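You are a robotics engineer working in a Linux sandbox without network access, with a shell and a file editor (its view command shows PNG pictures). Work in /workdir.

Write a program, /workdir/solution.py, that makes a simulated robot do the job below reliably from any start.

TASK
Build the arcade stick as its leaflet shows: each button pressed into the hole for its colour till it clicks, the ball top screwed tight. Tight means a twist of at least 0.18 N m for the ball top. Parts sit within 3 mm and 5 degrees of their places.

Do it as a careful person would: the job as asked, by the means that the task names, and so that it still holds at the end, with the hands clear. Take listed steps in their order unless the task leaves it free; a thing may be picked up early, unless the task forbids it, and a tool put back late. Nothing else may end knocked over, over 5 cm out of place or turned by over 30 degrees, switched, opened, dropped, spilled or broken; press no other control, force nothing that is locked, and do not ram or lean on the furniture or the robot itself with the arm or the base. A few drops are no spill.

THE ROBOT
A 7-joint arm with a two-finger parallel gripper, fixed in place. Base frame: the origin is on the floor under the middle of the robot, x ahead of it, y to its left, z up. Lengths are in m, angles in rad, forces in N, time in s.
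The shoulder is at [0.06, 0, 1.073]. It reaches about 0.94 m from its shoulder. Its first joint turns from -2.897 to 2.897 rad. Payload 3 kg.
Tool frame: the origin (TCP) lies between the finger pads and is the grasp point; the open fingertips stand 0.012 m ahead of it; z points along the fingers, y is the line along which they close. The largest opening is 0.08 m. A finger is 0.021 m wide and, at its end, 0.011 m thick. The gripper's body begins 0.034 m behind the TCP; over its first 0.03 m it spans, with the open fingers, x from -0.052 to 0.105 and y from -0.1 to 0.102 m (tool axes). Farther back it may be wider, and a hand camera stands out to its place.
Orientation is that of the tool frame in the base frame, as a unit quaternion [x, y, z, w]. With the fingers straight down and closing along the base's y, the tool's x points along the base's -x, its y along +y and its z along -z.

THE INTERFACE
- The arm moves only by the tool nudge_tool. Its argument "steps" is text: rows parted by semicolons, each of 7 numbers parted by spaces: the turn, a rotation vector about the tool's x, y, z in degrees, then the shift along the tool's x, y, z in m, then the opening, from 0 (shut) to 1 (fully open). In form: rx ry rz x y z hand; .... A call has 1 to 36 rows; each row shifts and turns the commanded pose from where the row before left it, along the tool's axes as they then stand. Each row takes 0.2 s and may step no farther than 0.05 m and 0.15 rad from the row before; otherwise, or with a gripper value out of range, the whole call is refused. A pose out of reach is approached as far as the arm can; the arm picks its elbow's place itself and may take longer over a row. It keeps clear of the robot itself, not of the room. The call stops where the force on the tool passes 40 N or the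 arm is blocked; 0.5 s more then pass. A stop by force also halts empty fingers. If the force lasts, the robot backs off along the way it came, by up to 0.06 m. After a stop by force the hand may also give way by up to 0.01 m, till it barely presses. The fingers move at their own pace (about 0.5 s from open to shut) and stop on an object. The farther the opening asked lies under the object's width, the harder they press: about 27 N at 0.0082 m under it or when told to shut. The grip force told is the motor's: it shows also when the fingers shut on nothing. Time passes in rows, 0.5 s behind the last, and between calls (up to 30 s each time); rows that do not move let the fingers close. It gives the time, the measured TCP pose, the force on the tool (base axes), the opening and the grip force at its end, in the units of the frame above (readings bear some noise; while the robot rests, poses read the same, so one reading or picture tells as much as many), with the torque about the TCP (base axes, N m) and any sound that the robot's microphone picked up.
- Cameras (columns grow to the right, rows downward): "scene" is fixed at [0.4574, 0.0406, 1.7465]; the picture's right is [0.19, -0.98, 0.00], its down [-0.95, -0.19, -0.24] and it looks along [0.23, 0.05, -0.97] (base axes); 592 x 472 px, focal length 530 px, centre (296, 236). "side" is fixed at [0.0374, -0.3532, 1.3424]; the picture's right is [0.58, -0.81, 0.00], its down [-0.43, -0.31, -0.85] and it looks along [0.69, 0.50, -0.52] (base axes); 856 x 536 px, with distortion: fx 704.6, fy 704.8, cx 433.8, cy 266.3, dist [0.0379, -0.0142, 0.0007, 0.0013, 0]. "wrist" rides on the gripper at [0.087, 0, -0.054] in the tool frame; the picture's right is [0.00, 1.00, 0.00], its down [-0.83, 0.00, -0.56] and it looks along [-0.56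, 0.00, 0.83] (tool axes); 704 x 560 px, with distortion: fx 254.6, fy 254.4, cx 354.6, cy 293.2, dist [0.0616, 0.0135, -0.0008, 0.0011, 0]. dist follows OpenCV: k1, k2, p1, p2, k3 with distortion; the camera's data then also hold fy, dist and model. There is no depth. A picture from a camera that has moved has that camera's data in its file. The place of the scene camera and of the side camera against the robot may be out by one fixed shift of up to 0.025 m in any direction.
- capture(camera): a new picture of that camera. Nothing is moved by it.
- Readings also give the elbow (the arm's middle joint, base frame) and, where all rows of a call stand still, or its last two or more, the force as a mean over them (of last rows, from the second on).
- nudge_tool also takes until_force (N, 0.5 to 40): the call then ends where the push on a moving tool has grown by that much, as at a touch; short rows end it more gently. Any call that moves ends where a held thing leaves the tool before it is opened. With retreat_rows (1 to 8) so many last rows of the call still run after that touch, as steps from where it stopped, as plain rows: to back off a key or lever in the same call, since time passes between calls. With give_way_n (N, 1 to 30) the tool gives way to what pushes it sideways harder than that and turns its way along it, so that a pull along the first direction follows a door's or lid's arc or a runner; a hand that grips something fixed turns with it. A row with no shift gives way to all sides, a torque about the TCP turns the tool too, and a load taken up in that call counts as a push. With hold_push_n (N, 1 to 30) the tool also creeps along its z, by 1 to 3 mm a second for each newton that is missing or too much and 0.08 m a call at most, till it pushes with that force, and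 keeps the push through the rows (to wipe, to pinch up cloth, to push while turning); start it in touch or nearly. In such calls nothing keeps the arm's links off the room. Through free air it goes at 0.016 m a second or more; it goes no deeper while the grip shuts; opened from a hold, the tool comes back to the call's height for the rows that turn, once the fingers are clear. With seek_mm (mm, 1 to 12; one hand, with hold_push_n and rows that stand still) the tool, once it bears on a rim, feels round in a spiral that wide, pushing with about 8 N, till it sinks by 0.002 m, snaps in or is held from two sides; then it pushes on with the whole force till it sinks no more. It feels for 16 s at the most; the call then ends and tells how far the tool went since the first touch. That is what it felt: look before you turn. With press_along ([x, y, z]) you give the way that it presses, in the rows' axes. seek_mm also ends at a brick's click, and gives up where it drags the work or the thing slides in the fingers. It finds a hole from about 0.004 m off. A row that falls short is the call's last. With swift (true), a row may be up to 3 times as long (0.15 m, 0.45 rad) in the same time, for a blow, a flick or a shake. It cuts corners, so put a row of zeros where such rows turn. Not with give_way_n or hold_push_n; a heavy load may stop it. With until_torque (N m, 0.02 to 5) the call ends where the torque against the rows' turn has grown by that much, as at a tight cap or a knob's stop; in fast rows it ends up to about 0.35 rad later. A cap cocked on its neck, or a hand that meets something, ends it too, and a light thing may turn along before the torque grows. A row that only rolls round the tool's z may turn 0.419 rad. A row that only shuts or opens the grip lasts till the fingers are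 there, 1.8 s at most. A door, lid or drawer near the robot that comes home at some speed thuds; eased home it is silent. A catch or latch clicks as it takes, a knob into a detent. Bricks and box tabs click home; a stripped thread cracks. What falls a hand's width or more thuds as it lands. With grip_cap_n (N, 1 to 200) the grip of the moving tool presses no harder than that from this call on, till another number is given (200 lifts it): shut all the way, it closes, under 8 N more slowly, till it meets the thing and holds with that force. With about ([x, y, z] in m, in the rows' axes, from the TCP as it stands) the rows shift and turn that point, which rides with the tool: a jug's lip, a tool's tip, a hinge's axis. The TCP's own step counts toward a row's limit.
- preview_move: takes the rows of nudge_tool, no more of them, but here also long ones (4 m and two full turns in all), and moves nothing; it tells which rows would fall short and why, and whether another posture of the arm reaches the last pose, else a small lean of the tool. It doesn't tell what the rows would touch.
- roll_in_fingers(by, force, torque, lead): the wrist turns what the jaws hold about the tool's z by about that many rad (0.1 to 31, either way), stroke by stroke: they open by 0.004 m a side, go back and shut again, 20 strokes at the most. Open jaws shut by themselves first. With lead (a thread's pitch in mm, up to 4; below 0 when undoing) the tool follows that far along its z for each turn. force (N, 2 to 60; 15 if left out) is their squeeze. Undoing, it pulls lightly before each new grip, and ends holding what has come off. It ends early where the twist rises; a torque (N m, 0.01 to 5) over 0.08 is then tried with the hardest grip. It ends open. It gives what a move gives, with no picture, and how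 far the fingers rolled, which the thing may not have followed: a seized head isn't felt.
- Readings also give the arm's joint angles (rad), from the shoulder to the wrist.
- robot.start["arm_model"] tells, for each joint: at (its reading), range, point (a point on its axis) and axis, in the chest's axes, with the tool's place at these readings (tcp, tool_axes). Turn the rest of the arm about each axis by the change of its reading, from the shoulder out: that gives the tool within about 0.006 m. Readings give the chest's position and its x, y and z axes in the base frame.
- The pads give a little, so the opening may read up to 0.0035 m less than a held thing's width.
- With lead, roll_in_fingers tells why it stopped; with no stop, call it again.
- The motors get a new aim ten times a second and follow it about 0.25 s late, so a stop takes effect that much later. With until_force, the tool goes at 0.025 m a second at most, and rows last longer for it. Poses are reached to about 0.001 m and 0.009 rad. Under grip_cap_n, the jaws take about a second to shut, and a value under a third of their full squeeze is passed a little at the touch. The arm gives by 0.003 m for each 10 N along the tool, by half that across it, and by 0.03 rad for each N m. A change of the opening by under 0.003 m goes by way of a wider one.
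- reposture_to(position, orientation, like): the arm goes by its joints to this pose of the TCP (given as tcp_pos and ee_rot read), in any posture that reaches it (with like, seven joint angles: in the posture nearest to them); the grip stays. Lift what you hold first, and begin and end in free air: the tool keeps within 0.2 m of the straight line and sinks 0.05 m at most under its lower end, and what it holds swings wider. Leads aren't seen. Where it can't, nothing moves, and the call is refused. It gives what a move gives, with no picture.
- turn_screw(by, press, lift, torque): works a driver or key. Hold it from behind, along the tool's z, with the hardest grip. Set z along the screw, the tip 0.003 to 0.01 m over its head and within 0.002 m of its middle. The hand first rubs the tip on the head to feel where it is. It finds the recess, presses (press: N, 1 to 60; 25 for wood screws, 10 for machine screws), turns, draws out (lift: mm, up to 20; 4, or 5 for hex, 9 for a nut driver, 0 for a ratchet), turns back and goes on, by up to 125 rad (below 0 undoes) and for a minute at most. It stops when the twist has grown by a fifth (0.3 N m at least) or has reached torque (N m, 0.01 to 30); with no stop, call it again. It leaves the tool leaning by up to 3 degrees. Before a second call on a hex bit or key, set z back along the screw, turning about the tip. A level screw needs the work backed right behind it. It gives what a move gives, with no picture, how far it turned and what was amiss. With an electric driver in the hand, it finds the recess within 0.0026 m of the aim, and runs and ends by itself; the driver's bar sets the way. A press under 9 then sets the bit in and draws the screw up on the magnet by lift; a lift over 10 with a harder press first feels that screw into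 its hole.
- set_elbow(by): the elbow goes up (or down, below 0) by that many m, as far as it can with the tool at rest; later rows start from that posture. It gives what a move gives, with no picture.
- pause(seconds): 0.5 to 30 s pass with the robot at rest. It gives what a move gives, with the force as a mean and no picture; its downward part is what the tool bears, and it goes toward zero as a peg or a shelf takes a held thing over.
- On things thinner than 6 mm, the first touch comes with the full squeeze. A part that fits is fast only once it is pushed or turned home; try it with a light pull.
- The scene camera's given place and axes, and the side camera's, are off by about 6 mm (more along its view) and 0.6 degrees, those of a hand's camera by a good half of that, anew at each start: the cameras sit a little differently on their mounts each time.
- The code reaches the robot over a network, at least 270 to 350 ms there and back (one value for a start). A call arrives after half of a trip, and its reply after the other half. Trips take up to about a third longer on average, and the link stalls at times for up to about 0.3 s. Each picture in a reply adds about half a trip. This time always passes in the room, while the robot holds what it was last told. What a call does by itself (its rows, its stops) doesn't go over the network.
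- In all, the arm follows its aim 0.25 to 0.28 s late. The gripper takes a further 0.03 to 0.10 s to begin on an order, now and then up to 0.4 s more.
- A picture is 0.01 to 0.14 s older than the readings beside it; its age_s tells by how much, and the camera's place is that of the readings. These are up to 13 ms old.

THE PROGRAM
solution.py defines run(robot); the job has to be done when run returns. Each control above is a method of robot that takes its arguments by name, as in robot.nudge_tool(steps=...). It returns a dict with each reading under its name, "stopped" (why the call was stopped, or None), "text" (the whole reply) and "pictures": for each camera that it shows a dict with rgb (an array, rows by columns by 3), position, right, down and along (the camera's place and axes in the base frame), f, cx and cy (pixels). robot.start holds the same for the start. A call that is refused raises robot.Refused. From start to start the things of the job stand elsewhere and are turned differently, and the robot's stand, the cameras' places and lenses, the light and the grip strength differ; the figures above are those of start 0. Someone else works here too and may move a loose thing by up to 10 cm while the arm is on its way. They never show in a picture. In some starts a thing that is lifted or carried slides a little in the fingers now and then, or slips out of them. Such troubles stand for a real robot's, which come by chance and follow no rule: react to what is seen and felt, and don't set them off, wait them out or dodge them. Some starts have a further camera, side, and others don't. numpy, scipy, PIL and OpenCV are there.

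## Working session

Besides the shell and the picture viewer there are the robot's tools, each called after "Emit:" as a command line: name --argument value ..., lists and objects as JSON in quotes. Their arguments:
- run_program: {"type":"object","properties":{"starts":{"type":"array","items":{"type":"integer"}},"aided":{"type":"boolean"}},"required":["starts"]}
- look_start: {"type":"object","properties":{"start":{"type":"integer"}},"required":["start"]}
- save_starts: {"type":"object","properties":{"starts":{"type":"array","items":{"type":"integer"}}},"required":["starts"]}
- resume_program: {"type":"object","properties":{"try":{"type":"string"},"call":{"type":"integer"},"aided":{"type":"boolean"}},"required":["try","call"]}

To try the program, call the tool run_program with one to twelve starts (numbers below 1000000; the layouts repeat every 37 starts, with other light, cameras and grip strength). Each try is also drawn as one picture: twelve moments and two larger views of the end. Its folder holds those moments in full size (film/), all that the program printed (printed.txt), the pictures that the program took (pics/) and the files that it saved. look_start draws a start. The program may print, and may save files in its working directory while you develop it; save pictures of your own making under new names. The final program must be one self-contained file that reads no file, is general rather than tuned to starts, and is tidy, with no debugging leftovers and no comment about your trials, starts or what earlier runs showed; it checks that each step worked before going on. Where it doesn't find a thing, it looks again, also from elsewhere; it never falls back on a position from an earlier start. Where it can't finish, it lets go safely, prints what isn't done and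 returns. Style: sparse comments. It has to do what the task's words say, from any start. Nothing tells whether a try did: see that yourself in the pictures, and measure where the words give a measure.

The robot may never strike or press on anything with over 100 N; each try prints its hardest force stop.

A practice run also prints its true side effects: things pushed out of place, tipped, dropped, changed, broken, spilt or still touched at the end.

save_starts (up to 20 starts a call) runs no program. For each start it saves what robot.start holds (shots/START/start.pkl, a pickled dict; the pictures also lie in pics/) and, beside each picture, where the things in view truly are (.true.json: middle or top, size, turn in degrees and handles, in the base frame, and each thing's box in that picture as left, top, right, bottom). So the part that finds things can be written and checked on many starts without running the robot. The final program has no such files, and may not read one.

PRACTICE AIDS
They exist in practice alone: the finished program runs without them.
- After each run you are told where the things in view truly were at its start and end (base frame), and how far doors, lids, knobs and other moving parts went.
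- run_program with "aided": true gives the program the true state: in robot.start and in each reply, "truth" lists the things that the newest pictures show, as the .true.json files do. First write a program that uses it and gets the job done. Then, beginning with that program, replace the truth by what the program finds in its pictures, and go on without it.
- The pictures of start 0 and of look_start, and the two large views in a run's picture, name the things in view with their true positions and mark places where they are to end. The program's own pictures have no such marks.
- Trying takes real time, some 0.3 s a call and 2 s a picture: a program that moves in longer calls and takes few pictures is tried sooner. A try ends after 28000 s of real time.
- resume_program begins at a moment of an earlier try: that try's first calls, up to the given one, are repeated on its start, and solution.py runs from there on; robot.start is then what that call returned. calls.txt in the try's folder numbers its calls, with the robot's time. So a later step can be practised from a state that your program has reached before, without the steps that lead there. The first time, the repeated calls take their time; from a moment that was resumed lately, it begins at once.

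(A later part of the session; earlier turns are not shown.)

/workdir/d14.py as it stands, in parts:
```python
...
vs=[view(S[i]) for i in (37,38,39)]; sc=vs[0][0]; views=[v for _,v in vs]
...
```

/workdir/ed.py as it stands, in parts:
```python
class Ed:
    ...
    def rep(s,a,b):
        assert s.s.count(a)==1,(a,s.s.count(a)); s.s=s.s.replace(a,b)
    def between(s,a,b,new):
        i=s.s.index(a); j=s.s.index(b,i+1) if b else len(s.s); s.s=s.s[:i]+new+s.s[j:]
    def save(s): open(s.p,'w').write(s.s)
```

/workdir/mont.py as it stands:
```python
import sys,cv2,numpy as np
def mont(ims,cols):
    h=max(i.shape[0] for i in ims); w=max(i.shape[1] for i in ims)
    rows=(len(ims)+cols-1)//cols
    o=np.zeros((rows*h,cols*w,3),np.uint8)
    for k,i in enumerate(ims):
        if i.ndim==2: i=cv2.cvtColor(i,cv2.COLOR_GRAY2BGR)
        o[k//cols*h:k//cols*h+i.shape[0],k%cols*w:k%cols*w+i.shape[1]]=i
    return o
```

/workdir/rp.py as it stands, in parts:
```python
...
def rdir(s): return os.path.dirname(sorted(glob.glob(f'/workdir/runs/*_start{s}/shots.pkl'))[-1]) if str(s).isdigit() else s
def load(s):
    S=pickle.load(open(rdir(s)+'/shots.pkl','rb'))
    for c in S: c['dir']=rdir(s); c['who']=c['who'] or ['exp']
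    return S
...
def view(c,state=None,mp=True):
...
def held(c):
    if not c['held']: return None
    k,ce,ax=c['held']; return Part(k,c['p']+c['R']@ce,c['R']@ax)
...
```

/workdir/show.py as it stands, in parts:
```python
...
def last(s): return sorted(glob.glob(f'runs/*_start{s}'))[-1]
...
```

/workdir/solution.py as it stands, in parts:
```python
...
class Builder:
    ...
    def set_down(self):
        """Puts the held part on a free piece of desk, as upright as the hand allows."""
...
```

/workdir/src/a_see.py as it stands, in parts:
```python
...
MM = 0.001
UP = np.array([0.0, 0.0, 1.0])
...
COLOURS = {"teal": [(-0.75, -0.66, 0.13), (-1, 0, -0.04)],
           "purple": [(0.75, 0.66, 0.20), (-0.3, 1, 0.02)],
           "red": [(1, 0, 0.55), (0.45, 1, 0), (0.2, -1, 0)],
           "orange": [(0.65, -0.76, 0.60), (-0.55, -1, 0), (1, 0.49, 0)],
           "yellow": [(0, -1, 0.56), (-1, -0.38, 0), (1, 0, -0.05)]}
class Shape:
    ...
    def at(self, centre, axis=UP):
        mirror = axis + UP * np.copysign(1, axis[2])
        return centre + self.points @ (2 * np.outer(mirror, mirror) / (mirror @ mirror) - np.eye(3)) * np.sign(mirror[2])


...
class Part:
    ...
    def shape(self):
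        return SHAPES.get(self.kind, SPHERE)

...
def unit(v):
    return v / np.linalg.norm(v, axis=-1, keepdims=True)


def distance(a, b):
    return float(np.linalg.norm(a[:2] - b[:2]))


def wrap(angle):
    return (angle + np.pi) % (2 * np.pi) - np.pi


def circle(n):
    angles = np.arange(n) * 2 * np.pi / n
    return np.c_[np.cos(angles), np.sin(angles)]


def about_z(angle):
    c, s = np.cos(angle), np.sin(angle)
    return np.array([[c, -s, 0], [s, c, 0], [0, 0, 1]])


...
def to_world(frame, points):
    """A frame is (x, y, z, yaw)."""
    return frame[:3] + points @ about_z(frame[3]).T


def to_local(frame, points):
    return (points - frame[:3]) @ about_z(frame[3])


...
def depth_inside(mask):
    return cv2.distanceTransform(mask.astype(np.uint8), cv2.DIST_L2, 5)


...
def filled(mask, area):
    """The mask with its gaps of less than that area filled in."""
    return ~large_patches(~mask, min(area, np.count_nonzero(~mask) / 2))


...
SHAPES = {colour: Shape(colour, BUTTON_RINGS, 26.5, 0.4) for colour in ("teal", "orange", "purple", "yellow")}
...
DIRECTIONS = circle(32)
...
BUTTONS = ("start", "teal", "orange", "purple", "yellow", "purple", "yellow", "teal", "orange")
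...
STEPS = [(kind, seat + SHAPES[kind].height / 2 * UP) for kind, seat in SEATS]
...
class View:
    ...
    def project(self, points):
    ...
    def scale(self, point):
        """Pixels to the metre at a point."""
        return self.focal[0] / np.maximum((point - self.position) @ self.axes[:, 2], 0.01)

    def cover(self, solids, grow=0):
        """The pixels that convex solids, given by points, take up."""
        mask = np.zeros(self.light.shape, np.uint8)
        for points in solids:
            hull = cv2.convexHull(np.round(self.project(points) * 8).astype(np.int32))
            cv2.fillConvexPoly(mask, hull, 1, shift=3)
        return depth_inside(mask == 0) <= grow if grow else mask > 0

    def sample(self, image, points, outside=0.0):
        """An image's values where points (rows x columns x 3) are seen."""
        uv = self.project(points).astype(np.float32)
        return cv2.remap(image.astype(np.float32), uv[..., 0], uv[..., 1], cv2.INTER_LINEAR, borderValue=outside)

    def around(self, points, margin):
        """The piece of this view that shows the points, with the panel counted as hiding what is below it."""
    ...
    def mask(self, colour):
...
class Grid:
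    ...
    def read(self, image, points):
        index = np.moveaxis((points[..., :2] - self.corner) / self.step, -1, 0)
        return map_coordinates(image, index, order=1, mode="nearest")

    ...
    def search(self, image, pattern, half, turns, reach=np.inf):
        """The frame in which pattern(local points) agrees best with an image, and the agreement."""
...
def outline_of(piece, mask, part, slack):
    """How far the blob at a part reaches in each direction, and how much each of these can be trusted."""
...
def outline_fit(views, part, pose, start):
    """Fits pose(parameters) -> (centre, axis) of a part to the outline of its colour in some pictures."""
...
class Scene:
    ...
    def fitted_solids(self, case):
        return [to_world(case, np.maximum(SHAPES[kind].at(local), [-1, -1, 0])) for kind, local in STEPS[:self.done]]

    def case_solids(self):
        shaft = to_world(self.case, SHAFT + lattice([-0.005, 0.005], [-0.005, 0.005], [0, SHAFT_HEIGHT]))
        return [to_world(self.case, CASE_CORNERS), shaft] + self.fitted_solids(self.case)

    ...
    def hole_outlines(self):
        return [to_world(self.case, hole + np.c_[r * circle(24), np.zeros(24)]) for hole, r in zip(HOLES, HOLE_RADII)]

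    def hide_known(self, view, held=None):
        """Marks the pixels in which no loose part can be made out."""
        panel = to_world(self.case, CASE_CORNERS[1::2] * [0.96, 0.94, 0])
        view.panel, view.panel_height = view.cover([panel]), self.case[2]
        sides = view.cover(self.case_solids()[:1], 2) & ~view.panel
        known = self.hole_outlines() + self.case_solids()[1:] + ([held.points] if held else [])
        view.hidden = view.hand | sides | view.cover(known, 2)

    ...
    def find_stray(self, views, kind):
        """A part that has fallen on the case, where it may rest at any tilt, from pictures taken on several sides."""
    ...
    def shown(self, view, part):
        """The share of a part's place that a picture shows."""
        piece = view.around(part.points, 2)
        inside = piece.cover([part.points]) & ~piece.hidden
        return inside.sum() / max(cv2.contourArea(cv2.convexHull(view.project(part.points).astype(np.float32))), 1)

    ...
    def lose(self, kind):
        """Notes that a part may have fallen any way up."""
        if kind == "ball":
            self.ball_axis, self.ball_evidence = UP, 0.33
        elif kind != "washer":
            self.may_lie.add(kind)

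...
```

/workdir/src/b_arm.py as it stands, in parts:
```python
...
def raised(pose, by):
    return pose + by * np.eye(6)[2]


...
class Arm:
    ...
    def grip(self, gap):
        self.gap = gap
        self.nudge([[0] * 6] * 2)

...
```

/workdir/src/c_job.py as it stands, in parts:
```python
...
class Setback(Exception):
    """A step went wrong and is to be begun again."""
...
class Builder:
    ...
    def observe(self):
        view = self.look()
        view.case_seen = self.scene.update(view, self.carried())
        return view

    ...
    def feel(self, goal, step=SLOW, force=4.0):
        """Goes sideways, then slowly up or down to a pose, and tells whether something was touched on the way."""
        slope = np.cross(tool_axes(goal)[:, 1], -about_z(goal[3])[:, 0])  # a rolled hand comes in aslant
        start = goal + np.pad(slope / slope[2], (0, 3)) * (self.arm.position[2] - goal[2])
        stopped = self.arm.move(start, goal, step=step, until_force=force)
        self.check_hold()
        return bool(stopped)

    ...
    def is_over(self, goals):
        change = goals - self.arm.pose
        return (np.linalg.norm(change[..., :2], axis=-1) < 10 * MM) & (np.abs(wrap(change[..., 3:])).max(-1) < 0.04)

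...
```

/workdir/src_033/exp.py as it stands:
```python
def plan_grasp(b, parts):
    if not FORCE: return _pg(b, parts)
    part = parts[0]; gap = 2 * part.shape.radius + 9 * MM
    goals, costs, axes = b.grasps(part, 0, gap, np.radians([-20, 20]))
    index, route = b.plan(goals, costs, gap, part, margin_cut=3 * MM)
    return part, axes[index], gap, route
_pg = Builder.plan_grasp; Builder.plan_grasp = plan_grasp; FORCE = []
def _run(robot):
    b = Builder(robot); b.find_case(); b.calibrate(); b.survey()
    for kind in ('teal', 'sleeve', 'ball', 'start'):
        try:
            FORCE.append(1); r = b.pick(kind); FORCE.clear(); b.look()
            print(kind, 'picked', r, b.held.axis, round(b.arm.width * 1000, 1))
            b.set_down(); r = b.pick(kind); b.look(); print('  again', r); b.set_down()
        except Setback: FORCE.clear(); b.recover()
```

```bash
cd /workdir && cat src/dbg.py src/exp.py && cat rp.py && cat ed.py build.py
```

```text
# ---- practice-only tracing
import pickle, time, traceback, sys
np.set_printoptions(suppress=True, precision=1, linewidth=200)
LOG = open('log.txt', 'w'); SHOTS = []
def say(*a): print(*a, file=LOG, flush=True)
class Spy:
    def __init__(s, robot): s.r = robot; s.start = robot.start; s.Refused = robot.Refused; s.truth = None; s.n = 0; s.t = 0; s.leant = 0
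    def __getattr__(s, name):
        f = getattr(s.r, name)
        def call(**k):
            r = f(**k); s.n += 1
            if name == 'capture': s.truth = r.get('truth'); s.pic = r['pictures']['wrist']; return r
            if 'tcp_pos' not in r: return r
            s.t = r['time']
            if s.t > TMAX[0]: TMAX[0] += 500; raise Failed('too long for practice')
            if 'leant on' in r['text'] and s.leant < 2: s.leant += 1; print('LEANT@%d' % s.n, [l for l in r['text'].split('\n') if 'leant' in l])
            skip = ('time','tcp_pos','ee_rot','ft_force','moment','grip_width','grip_force','joint angles','elbow','joints allow','chest','stops so far','hardest press')
            extra = [l for l in r['text'].split('\n') if not l.startswith(skip)]
            fr = sys._getframe(1); who = []
            while fr: who.append(fr.f_code.co_name); fr = fr.f_back
            who = [w for w in who if w in vars(Builder) and w != 'attempt'][:3]
            say(s.n, name[:5], '<'.join(who), 't%.0f' % s.t, 'rows', k.get('steps','').count(';')+1, np.array(r['tcp_pos'])*1000, 'F', r['ft_force'], 'Mz', r['moment'][2], 'w%.1f' % (r['grip_width']*1000), 'q', '[%s]' % ' '.join('%.2f' % v for v in r['joint angles']), extra or '', r['stopped'] or '')
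            return r
        return call
_look, _observe, _plan, _run = Builder.look, Builder.observe, Builder.plan, run
NAME = {'start':'small','sleeve':'shaft','washer':'dust','ball':'ball'}
def terr(b, p):
    T = [a for a in b.robot.truth or [] if a['name'].startswith(NAME.get(p.kind, 'arcade b'))]
    if not T: return ''
    a = min(T, key=lambda a: np.linalg.norm(p.centre - a['centre'])); return 'err%s tilt%d' % ((p.centre - a['centre'])*1000, a['tilt'])
def look(b):
    v = _look(b); sc = b.scene; fr = sys._getframe(1); who = []
    while fr: who.append(fr.f_code.co_name); fr = fr.f_back
    who = [w for w in who if w in vars(Builder) and w not in ('attempt', 'observe')][:2]
    pic = dict(b.robot.pic); pic['rgb'] = cv2.imencode('.jpg', pic['rgb'], [cv2.IMWRITE_JPEG_QUALITY, 98, cv2.IMWRITE_JPEG_SAMPLING_FACTOR, cv2.IMWRITE_JPEG_SAMPLING_FACTOR_444])[1]
    SHOTS.append(dict(pic=pic, p=v.tool_position, R=v.tool_axes, w=v.gap, truth=b.robot.truth, n=b.robot.n, who=who, held=b.held and (b.held.kind, b.held.centre, b.held.axis),
        state=dict(correction=sc.correction, edge_bias=sc.edge_bias, white=sc.white, desk=sc.desk, case=sc.case, stand=sc.stand, done=sc.done, may_lie=set(sc.may_lie))))
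    say(b.robot.n, 'LOOK #%d' % (len(SHOTS)-1), who, 'cpu%.0f' % time.process_time(), ('held ' + b.held.kind + ' ' + terr(b, b.carried())) if b.held else '')
    if b.held:
        a = min([a for a in b.robot.truth or [] if a['name'].startswith(NAME.get(b.held.kind, 'arcade b'))], key=lambda a: np.linalg.norm(b.arm.position - a['centre']), default=None)
        if a: say('    in hand', (a['centre'] - b.arm.position) @ b.arm.axes * 1000, 'believed', b.held.centre * 1000)
    return v
ORACLE = False
def observe(b):
    v = _observe(b); sc = b.scene
    if ORACLE:
        for kind in ('start', 'sleeve', 'washer'):
            a = next((a for a in b.robot.truth or [] if a['name'].startswith(NAME[kind])), None)
            if a and sc.count_loose(kind) and not (b.held and b.held.kind == kind) and a['tilt'] < 10:
                sc.loose = [p for p in sc.loose if p.kind != kind and distance(p.centre, np.array(a['centre'])) > .015] + [Part(kind, np.array(a['centre']), UP, .9, .001, UP, True)]
    T = [a for a in b.robot.truth or [] if 'case' in a['name']]
    near = min(sc.loose, key=lambda p: distance(p.centre, b.arm.position), default=None)
    say('    case', 'DOUBT' if sc.case_in_doubt else v.case_seen, sc.case[:3]*1000, (sc.case[:2]-T[0]['centre'][:2])*1000 if T else '', 'loose', ' '.join(p.kind[:2]+'%d' % (p.match*100)+('L' if p.axis[2] < .9 else '')+('' if p.confirmed else '?') for p in sc.loose),
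        ('ball tilt %.0f az %.0f ev %.2f' % (np.degrees(np.arccos(sc.ball_axis[2])), np.degrees(np.arctan2(sc.ball_axis[1], sc.ball_axis[0])), sc.ball_evidence)) if sc.done == 11 else '',
        ('| near %s %s %s' % (near.kind, near.centre*1000, terr(b, near))) if near and distance(near.centre, b.arm.position) < .03 else '')
    return v
_fs = Scene.find_stray
def find_stray(sc, views, kind):
    p = _fs(sc, views, kind); say('    STRAY', kind, p and '%s %s match %.2f tilt %.0f %s' % (to_local(sc.case, p.centre)*1000, p.centre*1000, p.match, np.degrees(np.arccos(p.axis[2])), terr(B, p)))
    return p
Scene.find_stray = find_stray
def plan(b, goals, costs, gap, *a, **k):
    try: i, route = _plan(b, goals, costs, gap, *a, **k)
    except Setback:
        say('    NOPLAN', goals[0][:3]*1000, len(goals)); raise
    g = route[-1]; say('    plan', g[:3]*1000, 'spin %.0f pitch %.0f' % (np.degrees(g[3]-b.arm.bearing(g)), np.degrees(g[4])) + ' roll %.0f' % np.degrees(g[5]) * bool(g[5]), 'legs', len(route), 'gaps', np.minimum(b.gaps(g[None], gap, *a)[0]*1000, 99).astype(int))
    return i, route
Builder.look, Builder.observe, Builder.plan = look, observe, plan
def sinit(s, why):
    Exception.__init__(s, why)
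    if why != 'no free way': print('again@%d:' % B.robot.n, why); say('!!!! SETBACK', why); COUNT.append(why)
    if len(COUNT) == LIMIT: COUNT.append(0); raise Failed('too many setbacks for practice')
COUNT, LIMIT, TMAX = [], 5, [2300]
Setback.__init__ = sinit
_init = Builder.__init__
def init(b, robot):
    global B; B = b; _init(b, robot)
Builder.__init__ = init
def run(robot):
    spy = Spy(robot)
    try: _run(spy)
    except Exception: print(traceback.format_exc()[-600:]); say(traceback.format_exc())
    finally:
        print('calls', spy.n, 'pics', len(SHOTS), 'simt', spy.t, 'cpu', round(time.process_time()))
        sc = B.scene
        pickle.dump(SHOTS, open('shots.pkl', 'wb'))
        if sc.grid: pickle.dump({k: getattr(sc, k) for k in ('to_mat','to_tall','to_sheet','past_sheet_edge','off_desk','walls')} | dict(corner=sc.grid.corner), open('map.pkl', 'wb'))
LIMIT, TMAX = 30, [4200]
_line_up = Builder.line_up; DROPPED = {}
def line_up(b, *a):
    step = b.scene.done; arm = b.arm
    if step not in DROPPED:
        if not DROPPED: DROPPED['rng'] = np.random.default_rng(int(abs(b.robot.start['tcp_pos'][0] * 1e4)))
        rng = DROPPED['rng']; DROPPED[step] = 1
        if rng.random() < .6 or step > 8:
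            over = rng.random() < .6
            if over:
                local = np.r_[rng.uniform([-20, -45], [110, 35]) * MM, 0]
                if rng.random() < .4: local = STEPS[step][1] + np.r_[rng.normal(0, 6 * MM, 2), 0]
                place = to_world(b.scene.case, local)
            else: place = b.free_spots()[0][0]
            goals = poses_of(at_height(place, b.scene.desk + (CRUISE if over else .08)), YAWS, 0 if over and rng.random() < .6 else rng.uniform(.3, .8))
            b.move(*b.plan(goals, 0.0, arm.width)[1][1:])
            arm.gap = b.held_width + 14 * MM; kind = b.held.kind; b.held = None
            arm.move(arm.pose + np.r_[rng.normal(0, .012, 2), 0, 0, 0, 0]); b.scene.lose(kind)
            say('DROP', kind, 'case' if over else 'desk'); raise Setback('DROP %s %s' % (kind, 'case' if over else 'desk'))
    return _line_up(b, *a)
Builder.line_up = line_up
"""replay helper: rp.load(start or dir) -> shots; rp.view(shot) -> (scene, view)"""
import sys,glob,pickle,os
from mont import *
ns={}
for p in ('a_see','b_arm'): exec(compile(open(f'/workdir/src/{p}.py').read(),p,'exec'),ns)
globals().update({k:v for k,v in ns.items() if not k.startswith('__')})
np.set_printoptions(suppress=True,precision=1,linewidth=200)
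def rdir(s): return os.path.dirname(sorted(glob.glob(f'/workdir/runs/*_start{s}/shots.pkl'))[-1]) if str(s).isdigit() else s
def load(s):
    S=pickle.load(open(rdir(s)+'/shots.pkl','rb'))
    for c in S: c['dir']=rdir(s); c['who']=c['who'] or ['exp']
    return S
def rgb(c): return cv2.imdecode(c['pic']['rgb'],1)
def view(c,state=None,mp=True):
    sc=Scene()
    for k,v in (state or c['state']).items(): setattr(sc,k,v)
    if 'placed' in (state or c['state']): sc.done=len(sc.placed)
    if '013_start41' in c['dir'] and sc.case is not None: sc.case=sc.case+[0,0,.0014,0]; sc.desk=sc.case[2]-CASE_HEIGHT
    if mp and os.path.exists(c['dir']+'/map.pkl') and c['who'][0] not in ('find_case','calibrate','survey'):
        m=pickle.load(open(c['dir']+'/map.pkl','rb'))
        for k in ('to_mat','to_tall','to_sheet','past_sheet_edge','off_desk','walls'): setattr(sc,k,m.get(k,-m['to_sheet']))
        sc.grid=Grid(m['corner']+.72,sc.desk,.72,4*MM)
    pic=dict(c['pic']); pic['rgb']=rgb(c)
    return sc,sc.prepare(View(pic,c['p'],c['R'],c['w']))
def held(c):
    if not c['held']: return None
    k,ce,ax=c['held']; return Part(k,c['p']+c['R']@ce,c['R']@ax)
def draw(im,v,pts,col=(0,255,0),s=1,off=(0,0)):
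    h=cv2.convexHull(np.round(((v.project(pts)+.5-off)*s-.5)*8).astype(np.int32)); cv2.polylines(im,[h],True,col,1,cv2.LINE_AA,3)
if __name__=='__main__':
    S=load(sys.argv[1]); idx=[int(i) for i in sys.argv[2].split(',')]
    x0,y0,x1,y1=map(int,sys.argv[3].split(',')) if len(sys.argv)>3 else (0,0,704,560)
    cols=int(sys.argv[4]) if len(sys.argv)>4 else 3
    W=min(1400//cols,900); ims=[]
    for i in idx:
        im=cv2.resize(rgb(S[i])[y0:y1,x0:x1,::-1],None,fx=W/(x1-x0),fy=W/(x1-x0),interpolation=cv2.INTER_CUBIC)
        cv2.putText(im,'#%d %s'%(i,S[i]['who'][0]),(5,20),0,.6,(0,0,255),2); ims.append(im)
    cv2.imwrite('v/a.png',mont(ims,cols))
class Ed:
    def __init__(s,name): s.p=f'/workdir/src/{name}.py'; s.s=open(s.p).read()
    def rep(s,a,b):
        assert s.s.count(a)==1,(a,s.s.count(a)); s.s=s.s.replace(a,b)
    def between(s,a,b,new):
        i=s.s.index(a); j=s.s.index(b,i+1) if b else len(s.s); s.s=s.s[:i]+new+s.s[j:]
    def save(s): open(s.p,'w').write(s.s)
import sys
parts=['a_see','b_arm','c_job']+sys.argv[1:]
text=''.join(open(f'src/{p}.py').read() for p in parts)
compile(text,'solution.py','exec')
open('solution.py','w').write(text); print('built',parts,text.count('\n'),'lines')
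```

```bash
cd /workdir && cat src/b_arm.py
```

```text
MAST = np.array([-0.165, 0.17])  # the scene camera's, on the robot's stand
STRAIGHT = 0.47  # the elbow's angle at full stretch


def poses_of(positions, yaw, pitch=0.0, roll=0.0):
    """Poses of the tool. A pitch above zero lifts the camera's side of the hand, a roll lifts one finger."""
    return np.stack(np.broadcast_arrays(*np.moveaxis(positions, -1, 0), yaw, pitch, roll), -1)


def tool_axes(poses):
    yaw, pitch, roll = poses[..., 3], poses[..., 4:5], poses[..., 5:]
    ahead = np.stack([np.cos(yaw), np.sin(yaw), np.zeros_like(yaw)], -1)
    up = np.cos(roll) * UP + np.sin(roll) * np.cross(UP, ahead)
    return np.stack([np.sin(pitch) * up - np.cos(pitch) * ahead, np.cross(up, ahead),
                     -np.cos(pitch) * up - np.sin(pitch) * ahead], -1)


def raised(pose, by):
    return pose + by * np.eye(6)[2]


def at_height(poses, z):
    poses = np.array(poses, float)
    poses[..., 2] = z
    return poses


def hand_points(gap):
    """Surface points of the fingers, the palm, the camera on its stalk and the box opposite."""
    across = np.linspace(-102, 102, 19)
    x, y = lattice([-29, -19, -10, 0, 10, 19, 29], across).T
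    palm = np.c_[x, y, -np.maximum(np.interp(np.abs(x), [10, 19, 29], [23, 26, 31]), np.interp(np.abs(y), [66, 102], [23, 37]))]
    pieces = [palm, lattice([-33], across, [-38, -53, -68, -84, -100]), lattice([33], across, [-38, -60, -100]),
              lattice([-53, -42], np.linspace(-24, 24, 5), [-47, -60, -72, -85]), lattice([45, 60], [0], [-60]),
              lattice([72, 83, 94, 105], np.linspace(-16, 16, 4), [-49, -78])]
    return np.concatenate([np.concatenate(pieces) * MM, *finger_points(gap)])


class Arm:
    """Moves the tool, and foresees how the joints will follow it."""

    def __init__(self, robot):
        self.robot, self.heard, self.mounts = robot, "", []
        start, model = robot.start, robot.start["arm_model"]
        chest, axes = np.array(start["chest position"]), np.array(start["chest axes"])
        self.rest, self.limits = np.array(model["at"]), np.array(model["range"])
        self.pivots, self.pivot_axes = chest + model["point"] @ axes, unit(model["axis"] @ axes)
        self.rest_tool = chest + model["tcp"] @ axes, (model["tool_axes"] @ axes).T
        self.shoulder, self.limits[3, 0] = self.pivots[0], STRAIGHT
        self.read(start)
        self.gap = self.width

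    def read(self, reply):
        self.position, self.axes = np.array(reply["tcp_pos"]), Rotation.from_quat(reply["ee_rot"]).as_matrix()
        self.joints, self.width = np.array(reply["joint angles"]), reply["grip_width"]
        self.force = np.array(reply["ft_force"])
        self.listen(reply)
        return reply["stopped"] or ("a pose is out of reach" if "out of reach" in reply["text"] else None)

    def listen(self, reply):
        self.heard += "".join(line for line in reply["text"].splitlines() if line.startswith("heard"))
        return reply

    def bearing(self, poses):
        return np.arctan2(poses[..., 1] - self.shoulder[1], poses[..., 0] - self.shoulder[0])

    def unwound(self, poses):
        """The poses with the yaws at which the wrist's last joint reaches them."""
        poses = np.array(poses, float)
        middle = self.bearing(poses) - self.limits[6].mean()
        poses[..., 3] = middle + wrap(poses[..., 3] - middle)
        return poses

    @property
    def pose(self):
        yaw, middle = np.arctan2(-self.axes[0, 1], self.axes[1, 1]), self.bearing(self.position) - self.joints[6]
        pitch, roll = np.arctan2(self.axes[2, 0], -self.axes[2, 2]), -np.arcsin(self.axes[2, 1])
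        return poses_of(self.position, middle + wrap(yaw - middle), pitch, roll)

    def capture(self):
        """A wrist picture. The camera's place is read more finely than the tool's, so it renews that too."""
        picture = self.listen(self.robot.capture(camera="wrist"))["pictures"]["wrist"]
        view = View(picture, self.position, self.axes, self.width)
        position, axes = view.given
        self.mounts.append(axes.T @ np.c_[self.axes, self.position - position])
        mount = np.mean(self.mounts, 0)
        self.axes = view.tool_axes = Rotation.from_matrix(axes @ mount[:, :3]).as_matrix()
        self.position = view.tool_position = position + axes @ mount[:, 3]
        return view

    def follow(self, poses, **options):
        """Takes one row to each pose; gives the reason if it was stopped."""
        for first in range(0, len(poses), 34):
            position, axes, rows = self.position, self.axes, []
            for pose in poses[first:first + 34]:
                turned = tool_axes(pose)
                turn = Rotation.from_matrix(axes.T @ turned).as_rotvec(degrees=True)
                rows.append([*turn, *(pose[:3] - position) @ axes])
                position, axes = pose[:3], turned
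            stopped = self.nudge(rows + [[0] * 6] * 2, **options)
            if stopped:
                return stopped
        return None

    def nudge(self, rows, **options):
        steps = ";".join(" ".join(f"{value:.6f}" for value in (*row, min(self.gap / 0.08, 1))) for row in rows)
        return self.read(self.robot.nudge_tool(steps=steps, **options))

    def move(self, *waypoints, step=0.03, **options):
        poses, last = [], self.pose
        for goal in waypoints:
            change = goal - last
            rows = max(np.linalg.norm(change[:3]) / step, Rotation.from_matrix(tool_axes(last).T @ tool_axes(last + change / 9)).magnitude() * 9 / 0.11)
            if rows > 0.02 or goal is waypoints[-1]:
                poses += list(np.linspace(last, goal, int(np.ceil(rows)) + 1 + (rows == 0))[1:])
                last = goal
        return self.follow(poses, **options)

    def grip(self, gap):
        self.gap = gap
        self.nudge([[0] * 6] * 2)

    def chain(self, joints):
        """The pivots, their axes and the tool's place for each row of joint angles."""
        turn, shift, pivots, axes = np.tile(np.eye(3), (len(joints), 1, 1)), np.zeros((len(joints), 3)), [], []
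        for pivot, axis, angles in zip(self.pivots, self.pivot_axes, (joints - self.rest).T):
            pivots.append(turn @ pivot + shift)
            axes.append(turn @ axis)
            turn = turn @ Rotation.from_rotvec(angles[:, None] * axis).as_matrix()
            shift = pivots[-1] - turn @ pivot
        return np.stack(pivots, 1), np.stack(axes, 1), turn @ self.rest_tool[0] + shift, turn @ self.rest_tool[1]

    def outline(self, pivots, axes, position, turn):
        """The centres of balls that hold the forearm and the wrist, and how far they are clear of the robot."""
        wrist, forearm, side = pivots[:, 4], axes[:, 4], axes[:, 5]
        balls = np.array([wrist + 0.1 * side, wrist + 0.08 * side - 0.09 * forearm, pivots[:, 3]]
                         + [wrist - back * forearm for back in (0, 0.18, 0.28)]
                         + [position - back * turn[..., 2] for back in (0.135, 0.18, 0.225)])
        offsets = [balls[..., :2] - MAST] + [balls - self.shoulder - hub * axes[:, 1] for hub in (-0.07, 0.07)]
        return balls, np.min([np.linalg.norm(offset, axis=2) for offset in offsets], (0, 1)) - 0.125

    def foresee(self, paths, granted):
        """For each path of poses: whether the joints can follow it, the arm's outline on the way and the elbow's bend
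        at its end. The first few poses are taken for granted."""
        joints, slacks, outlines = np.tile(self.joints, (len(paths), 1)), [], []
        model_error = self.chain(self.joints[None])[2] - self.position
        for poses in paths.transpose(1, 0, 2):
            for _ in range(3):
                pivots, axes, position, turn = self.chain(joints)
                error = np.c_[poses[:, :3] + model_error - position,
                              Rotation.from_matrix(tool_axes(poses) @ turn.transpose(0, 2, 1)).as_rotvec()]
                rates = np.concatenate([np.cross(axes, position[:, None] - pivots), axes], 2)
                pull = np.linalg.solve(rates.transpose(0, 2, 1) @ rates + 1e-5 * np.eye(6), error[..., None])
                joints = joints + np.clip((rates @ pull)[..., 0], -0.5, 0.5)
                joints[:, 3] = np.maximum(joints[:, 3], STRAIGHT + 0.05)
            balls, clear = self.outline(pivots, axes, position, turn)
            slacks.append(np.c_[joints - self.limits[:, 0] - 0.06, self.limits[:, 1] - 0.06 - joints, clear,
                                3 * MM - np.abs(error)])
            outlines.append(balls)
        able = (np.min(slacks[granted:], 0) > np.minimum(slacks[granted - 1] - 2 * MM, 0)).all(1)
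        return able, np.transpose(outlines, (2, 0, 1, 3)), joints[:, 3] - STRAIGHT

    def is_twisted(self):
        return abs(self.joints[2]) > 0.6

    def reposture(self, pose, twist):
        """Goes to a pose by the joints, with the upper arm twisted about itself as asked."""
        bearing = self.bearing(pose)
        like = [bearing - twist, self.joints[1], twist, self.joints[3], 0, 1.1, bearing - pose[3]]
        try:
            self.read(self.robot.reposture_to(position=pose[:3].tolist(), like=[float(angle) for angle in like],
                                              orientation=Rotation.from_matrix(tool_axes(pose)).as_quat().tolist()))
        except self.robot.Refused:
            pass

    def set_twist(self, twist):
        """Raises the elbow first: an upright upper arm twists without swinging the rest about."""
        if self.is_twisted():
            self.read(self.robot.set_elbow(by=0.3))
        self.reposture(self.pose, twist)
```

```bash
cd /workdir && cat > d16.py <<'EOF'
from rp import *
import collections
rows=[]
def resid(view, part):
    piece=view.around(part.points,16*MM*view.scale(part.centre)+8)
    o=outline_of(piece,piece.mask(part.shape.colour),part,2.5*MM)
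    if o is None: return 9
    e=((piece.project(part.points)@DIRECTIONS.T).max(0)-o[1]); w=(o[2]>0)
    if w.sum()<20: return 9
    e=e[w]; e=e-np.clip(e.mean(),-.7,.7)
    return np.sqrt((e**2).mean())/view.scale(part.centre)*1000
for s in (1,4,9,12,13):
    S=load(s)
    for i,c in enumerate(S):
        if not (set(c['state']['may_lie'])-{'sleeve'}) or c['who'][0] not in ('close_in','view_from_above','set_down'): continue
        if i%2: continue
        sc,v=view(c); sc.hide_known(v,held(c))
        B=[a for a in c['truth'] if a['name'].startswith(('arcade b','small'))]
        for a in B:
            ce=np.array(a['centre'])
            if ce[2]>sc.desk+.02 or v.scale(ce)<900 or unit(v.position-ce)[2]<.5: continue
            uv=v.project(ce)
            if not (30<uv[0]<674 and 30<uv[1]<420): continue
            kind='start' if a['name'].startswith('small') else max(('teal','orange','purple','yellow'),key=lambda k:v.sample(v.mask(k),(ce+np.c_[circle(8)*.008,np.zeros(8)])[None]).mean())
            if kind not in sc.may_lie: continue
            part=Part(kind,ce); shape=part.shape; floor=sc.desk
            if sc.shown(v,part)<.9: continue
            up=outline_fit([v],part,lambda x:(np.append(x,floor+shape.height/2),UP),ce[:2])
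            def lying(x):
                axis=unit(about_z(x[2]*50)[:,0]+shape.lean*UP)
                return np.append(x[:2],floor-shape.at(0,axis)[:,2].min()),axis
            fa=max((outline_fit([v],part,lying,np.append(up.centre[:2],t)) for t in np.radians(np.arange(0,360,60))/50),key=lambda f:f.match)
            rows.append((s,i,kind,a['tilt'],round(ce[0],2),round(ce[1],2),up.match,fa.match,resid(v,up),resid(v,fa),v.scale(ce),unit(v.position-ce)[2],np.linalg.norm(up.centre[:2]-ce[:2])*1000))
pickle.dump(rows,open('d16.pkl','wb'))
print(len(rows))
EOF
time python d16.py
```

```text
218
real	2m22.713s
user	2m18.891s
sys	0m6.771s
```

```bash
cd /workdir && cat > d17.py <<'EOF'
import pickle,numpy as np,collections
R=pickle.load(open('d16.pkl','rb'))
G=collections.defaultdict(list)
for r in R: G[(r[0],r[2],int(round(r[3]/45)*45),r[4],r[5])].append(r)
for k,v in G.items():
    if k[2]==0 and len(v)<4: continue
    print(k,len(v),' '.join('%+d/%+.1f'%(round((r[7]-r[6])*100),r[8]-r[9]) for r in v[:9]))
up=np.array([[r[7]-r[6],r[8]-r[9]] for r in R if r[3]<20]); print(len(up),np.percentile(up,[5,50,90,97,100],axis=0).T.round(2))
up=np.array([[r[7]-r[6],r[8]-r[9]] for r in R if 60<r[3]<120]); print(len(up),np.percentile(up,[0,10,25,50,90],axis=0).T.round(2))
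EOF
python d17.py
```

```text
(1, 'teal', 0, np.float64(0.49), np.float64(0.35)) 4 -1/-0.4 -3/-0.6 +0/-0.1 -3/-0.4
(1, 'teal', 0, np.float64(0.32), np.float64(0.3)) 5 -3/-0.9 +0/+0.2 -6/-1.2 -3/-0.8 -1/+0.2
(1, 'teal', 90, np.float64(0.59), np.float64(0.42)) 3 +11/+0.4 +6/+0.4 +6/+0.5
(1, 'teal', 90, np.float64(0.46), np.float64(0.41)) 2 +2/+0.3 +7/+0.5
(1, 'orange', 90, np.float64(0.45), np.float64(0.42)) 2 +6/+1.3 +0/+0.2
(1, 'orange', 90, np.float64(0.47), np.float64(0.42)) 1 +4/+0.1
(1, 'orange', 90, np.float64(0.48), np.float64(0.41)) 2 +3/+0.4 +8/+0.5
(1, 'orange', 90, np.float64(0.47), np.float64(0.41)) 1 +9/+0.6
(4, 'yellow', 90, np.float64(0.6), np.float64(0.1)) 4 +15/+1.7 +4/+0.0 +7/+0.5 +4/+0.7
(12, 'orange', 135, np.float64(0.28), np.float64(0.63)) 2 +7/+0.6 +3/-0.0
(12, 'orange', 180, np.float64(0.1), np.float64(0.61)) 5 -1/+0.3 +0/+0.1 -1/-0.2 +2/-0.1 +2/+0.4
(12, 'purple', 0, np.float64(0.07), np.float64(0.49)) 4 +2/-0.2 -1/-7.7 -1/-0.3 +0/+0.3
(12, 'yellow', 90, np.float64(0.14), np.float64(0.52)) 3 +8/+0.7 +6/+0.8 +6/+0.9
(12, 'orange', 180, np.float64(0.09), np.float64(0.61)) 4 +4/+0.5 -1/+0.1 +0/+0.2 -2/-0.0
(12, 'orange', 180, np.float64(0.13), np.float64(0.56)) 2 -4/-0.6 +0/+0.0
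(12, 'orange', 180, np.float64(0.09), np.float64(0.59)) 4 -4/-0.5 -1/-0.1 -3/-0.5 -2/-0.5
(12, 'orange', 180, np.float64(0.1), np.float64(0.59)) 6 -5/-0.4 -1/+0.0 -3/-0.6 -3/-0.5 -2/-0.4 -1/-0.0
(12, 'orange', 180, np.float64(0.15), np.float64(0.55)) 4 +1/-0.8 -2/-0.7 -4/-0.7 -1/-0.1
(12, 'orange', 180, np.float64(0.12), np.float64(0.54)) 2 +2/-0.8 -3/-0.6
(12, 'orange', 180, np.float64(0.14), np.float64(0.56)) 3 -2/-0.5 -3/-0.4 -3/-0.7
(12, 'orange', 180, np.float64(0.12), np.float64(0.53)) 15 -3/-0.5 -2/+0.0 -3/-0.6 +1/-0.8 +5/+1.0 +0/+0.1 -3/-0.3 -3/-0.5 -1/-0.1
(12, 'orange', 180, np.float64(0.13), np.float64(0.53)) 2 -3/-1.0 -4/-0.7
(12, 'orange', 180, np.float64(0.09), np.float64(0.58)) 2 -3/-0.6 -4/-0.5
(12, 'orange', 180, np.float64(0.07), np.float64(0.57)) 2 -3/-0.7 +0/+0.0
(12, 'orange', 180, np.float64(0.08), np.float64(0.59)) 2 -2/-0.5 -4/-0.6
(12, 'orange', 180, np.float64(0.09), np.float64(0.57)) 2 -4/-0.5 -1/-0.1
(12, 'orange', 180, np.float64(0.08), np.float64(0.58)) 2 -4/-0.6 -2/+0.0
(12, 'orange', 180, np.float64(0.13), np.float64(0.55)) 2 +1/-0.8 -4/-0.7
(13, 'orange', 0, np.float64(0.5), np.float64(0.51)) 33 -4/-1.1 -8/-1.2 -2/-0.5 -1/-0.1 -2/-0.8 +3/-0.2 +1/-0.1 +1/-0.2 +2/-0.4
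(13, 'yellow', 90, np.float64(0.38), np.float64(0.41)) 4 +5/+1.1 +10/+0.8 +2/+0.5 +5/+0.8
(13, 'teal', 90, np.float64(0.43), np.float64(0.39)) 2 +3/+0.5 +0/+0.2
(13, 'teal', 180, np.float64(0.42), np.float64(0.41)) 8 -3/-0.5 -1/+0.0 -4/-0.7 +0/+0.1 -4/-0.2 -1/-0.0 -4/-0.7 -1/+0.1
(13, 'teal', 180, np.float64(0.41), np.float64(0.39)) 2 -4/-0.7 -1/+0.0
(13, 'teal', 180, np.float64(0.4), np.float64(0.4)) 9 -4/-0.7 -1/+0.0 -4/-0.5 -1/+0.0 +0/-0.9 -1/-0.0 +1/-0.8 +2/+0.5 +0/-0.0
(13, 'teal', 180, np.float64(0.42), np.float64(0.39)) 5 +0/-0.8 +2/+0.4 -1/+0.0 -3/-0.3 -1/+0.0
(13, 'teal', 180, np.float64(0.43), np.float64(0.39)) 4 +0/-0.8 -2/-0.1 +0/-0.8 -3/-0.5
(13, 'teal', 180, np.float64(0.43), np.float64(0.4)) 4 -3/-0.5 -2/-0.1 -2/-0.4 -3/-0.2
(13, 'teal', 180, np.float64(0.4), np.float64(0.39)) 4 -3/-0.3 -1/-0.0 +0/-0.9 -4/-0.5
(13, 'teal', 180, np.float64(0.42), np.float64(0.4)) 4 +1/-0.8 -3/-0.4 +1/-0.8 -4/-0.4
(13, 'teal', 180, np.float64(0.4), np.float64(0.41)) 5 -4/-0.6 -1/-0.0 -4/-0.4 -3/-0.2 -4/-0.8
(13, 'teal', 180, np.float64(0.41), np.float64(0.41)) 2 -5/-0.3 -2/+0.1
86 [[-0.05 -0.01  0.01  0.03  0.04]
 [-0.97 -0.24  0.11  0.27  0.32]]
24 [[-0.    0.02  0.03  0.06  0.1 ]
 [ 0.01  0.17  0.41  0.52  1.02]]
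```

```bash
cd /workdir && cp -r src src_034 && cat > p1.py <<'EOF'
from ed import Ed
e=Ed('a_see')
e.rep('''        if part.kind not in self.may_lie or not (0.35 < upright.match < 0.88 or old and not old.stands):
            return upright
''','''        slender, lay = part.kind == "sleeve", old and not old.stands
        if part.kind not in self.may_lie or not (lay or 0.35 < upright.match < (0.88 if slender else 1)):
            return upright
''')
e.rep('180 if part.kind == "sleeve" else 360, 60)) / 50','180 if slender else 360, 60)) / 50')
e.rep('''            if not old.stands:
                lead = max(''','''            if lay:
                lead = max(''')
e.rep('''        return fallen if lead > 0.06 + 0.1 * end_on * (old is None or old.stands) else upright''',
'''        return fallen if lead > (0.06 + 0.1 * end_on * (not lay) if slender else 0.035) else upright''')
e.between('''            self.hide_known(view)
            if colour in COLOURS:''','''            depth = depth_inside(filled(view.mask(colour), (20''','''            self.hide_known(view)
            alike = [solid for solid, (other, _) in zip(self.fitted_solids(self.case), STEPS)
                     if other == kind or colour not in COLOURS and SHAPES[other].colour not in COLOURS]
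            view.hidden = view.hand | view.cover(alike, 2)
            if colour not in COLOURS:
                view.hidden |= view.cover(self.hole_outlines()[self.done:] + self.case_solids()[1:2], 2)
                view.hidden |= depth_inside(view.panel) < 3
                view.darkness = 0.55 * cv2.morphologyEx(view.light, cv2.MORPH_CLOSE, np.ones((61, 61)))
''')
e.save()
e=Ed('c_job')
e.rep('''        self.held_width, self.heap, self.false_starts = 0.0, None, 0
''','''        self.held_width, self.heap, self.false_starts = 0.0, None, 0
        self.failed_grasps = []
''')
e.rep('''        costs = bonus[which] - 0.3 * self.is_over(poses) + 3 * np.abs(roll) + 200 * rise
''','''        costs = bonus[which] - 0.3 * self.is_over(poses) + 3 * np.abs(roll) + 200 * rise
        for failed in self.failed_grasps:
            costs += 2 * (distance(failed, part.centre) < 0.03) * (np.abs(wrap(poses - failed)[:, 3:]).max(1) < 0.4)
''')
e.rep('''            if skew and (part.stands or part.kind == "ball") or any(rolls) and (part.kind == "washer" or not part.stands):
                continue
''','''            if skew and (part.stands or part.kind == "ball") or any(rolls) and (part.kind == "washer" or not part.stands):
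                continue
            off_middle *= part.kind != "washer"
''')
e.rep('''            elif stage == 1 or distance(arm.position, goal) > 4 * MM:
                if self.feel(raised(goal, 0.03)):
                    raise Setback("something is in the way")
                stage = 2
            elif self.feel(goal, 1.5 * MM) and arm.position[2] > goal[2] + 4 * MM:
                raise Setback("the fingers met something")
            else:
                return part, axis
            self.observe()
''','''            elif stage == 1 or distance(arm.position, goal) > 4 * MM:
                stage = 2
                if self.feel(raised(goal, 0.03)):
                    self.give_up_grasp("something is in the way")
            elif self.feel(goal, 1.5 * MM) and arm.position[2] > goal[2] + 4 * MM:
                self.give_up_grasp("the fingers met something")
            else:
                return part, axis
            self.observe()
''')
e.rep('''    def pick(self, kind):
''','''    def give_up_grasp(self, reason):
        self.failed_grasps.append(self.arm.pose)
        raise Setback(reason)

    def pick(self, kind):
''')
e.between('''        if kind in BUTTONS and kind in scene.may_lie and part.stands and 3 * MM''','''        scene.loose.remove(part)''','''        by_body = kind in BUTTONS and kind in scene.may_lie and 2.8 * MM < narrower < 5 * MM and not part.panel
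        if by_body and part.stands:  # it stands on its head, and is to be taken from the side
            part.axis, part.blur = -UP, 0.0
            arm.grip(gap)
            return self.pick(kind)
        if arm.width < 9 * MM if part.panel else abs(narrower) > 2.2 * MM and not by_body:
            arm.grip(gap)
            scene.lose(kind)
            self.give_up_grasp("the fingers missed the part")
''')
e.rep('''        leeway = 0 if misfit else 14 * MM if kind == "ball" else 6 * MM
        if not stray or np.linalg.norm(stray.centre - to_world(scene.case, local)) < leeway:
            return False
''','''        place = to_world(scene.case, local)
        if misfit:
            stray = stray or Part(kind, place + 12 * MM * UP, blur=0.0, sight=UP, confirmed=True, panel=scene.case[2])
        elif not stray or np.linalg.norm(stray.centre - place) < (14 * MM if kind == "ball" else 6 * MM):
            return False
''')
e.save()
EOF
python p1.py && cat > d18.py <<'EOF'
from rp import *
for s,idx,kind in ((1,(196,197,198),'washer'),(9,(21,22,23),'start')):
    S=load(s); vs=[]
    for i in idx:
        sc,v=view(S[i]); vs.append(v)
    p=sc.find_stray(vs,kind)
    T=[a for a in S[idx[-1]]['truth'] if a['name'].startswith({'washer':'dust','start':'small'}[kind])][0]
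    print(p and (to_local(sc.case,p.centre)*1000,p.match,np.degrees(np.arccos(p.axis[2]))),to_local(sc.case,np.array(T['centre']))*1000,T['tilt'])
# all other stray searches of the drop runs
import re
for s in (1,4,9,12,13):
    S=load(s); L=open(rdir(s)+'/log.txt').read().split('\n'); last=[]
    for l in L:
        m=re.search(r'LOOK #(\d+)',l)
        if m: last.append(int(m.group(1)))
        if 'STRAY' in l and l.split()[1] in ('start','sleeve','washer'):
            kind=l.split()[1]; vs=[]
            for i in last[-3:]:
                sc,v=view(S[i]); vs.append(v)
            p=sc.find_stray(vs,kind)
            T=[a for a in S[last[-1]]['truth'] if a['name'].startswith({'washer':'dust','start':'small','sleeve':'shaft'}[kind])]
            print(s,last[-1],kind,p and (to_local(sc.case,p.centre)*1000,round(p.match,2),round(np.degrees(np.arccos(p.axis[2])))),T and (to_local(sc.case,np.array(T[0]['centre']))*1000,round(T[0]['tilt'])))
EOF
python d18.py
```

```text
(array([ 79.7, -15.6,   7.5]), np.float64(0.8611282984378034), np.float64(17.759981520841244)) [ 76.2 -15.7   9. ] 0
None [-34.2  66.5   5. ] 42
1 179 sleeve (array([-83.5, -27.1,   5.5]), np.float64(0.93), 84) (array([-83.8, -27.2,   7. ]), 90)
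1 198 washer (array([ 79.7, -15.6,   7.5]), np.float64(0.86), 18) (array([ 76.2, -15.7,   9. ]), 0)
1 205 washer None (array([  43.7, -152.8,  -53. ]), 0)
1 218 washer None (array([  61.8, -151. ,  -53. ]), 0)
1 233 washer None (array([  78.4, -147.2,  -53. ]), 0)
1 242 washer None (array([  78.5, -147.1,  -53. ]), 0)
1 251 washer None (array([  78.5, -147.3,  -53. ]), 0)
1 260 washer None (array([  78.4, -147.1,  -53. ]), 0)
4 127 sleeve (array([-13.1,  68.3,   4.9]), np.float64(0.92), 78) (array([-13.5,  68.2,   6.5]), 90)
4 134 sleeve (array([19. , 37.4,  5.7]), np.float64(0.9), 89) (array([18.9, 37.5,  6.5]), 90)
4 154 washer None (array([-248.8,  -19.7,  -53.5]), 0)
9 23 start None (array([-34.2,  66.5,   5. ]), 42)
9 29 start None (array([-34. ,  66.4,   5. ]), 42)
9 35 start None (array([-34.2,  66.4,   5. ]), 42)
9 41 start None (array([-34.1,  66.4,   5. ]), 42)
9 47 start None (array([-34.1,  66.7,   5. ]), 42)
9 53 start None (array([-34.1,  66.6,   5. ]), 42)
9 59 start None (array([-34. ,  66.6,   5. ]), 42)
```

```bash
cd /workdir && cat > p2.py <<'EOF'
from ed import Ed
e=Ed('a_see')
e.rep('''        if kind in ("sleeve", "washer"):
            stray.axis *= np.copysign(1, stray.axis[2])
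        else:
            stray.axis = UP  # too round for its outline to tell
''','''        stray.axis = stray.axis * np.copysign(1, stray.axis[2]) if kind == "sleeve" else UP  # the others' tilt hardly shows
''')
e.save()
e=Ed('c_job')
e.rep('''            return self.pick(kind)
''','''            return False
''')
e.rep('''            self.set_down()
            if kind == "ball" and self.scene.ball_axis[2] < 1:''','''            if self.held:
                self.set_down()
            if kind == "ball" and self.scene.ball_axis[2] < 1:''')
e.save()
EOF
python p2.py && python build.py dbg && python -m pyflakes solution.py 2>/dev/null | head
```

```text
built ['a_see', 'b_arm', 'c_job', 'dbg'] 1906 lines
```

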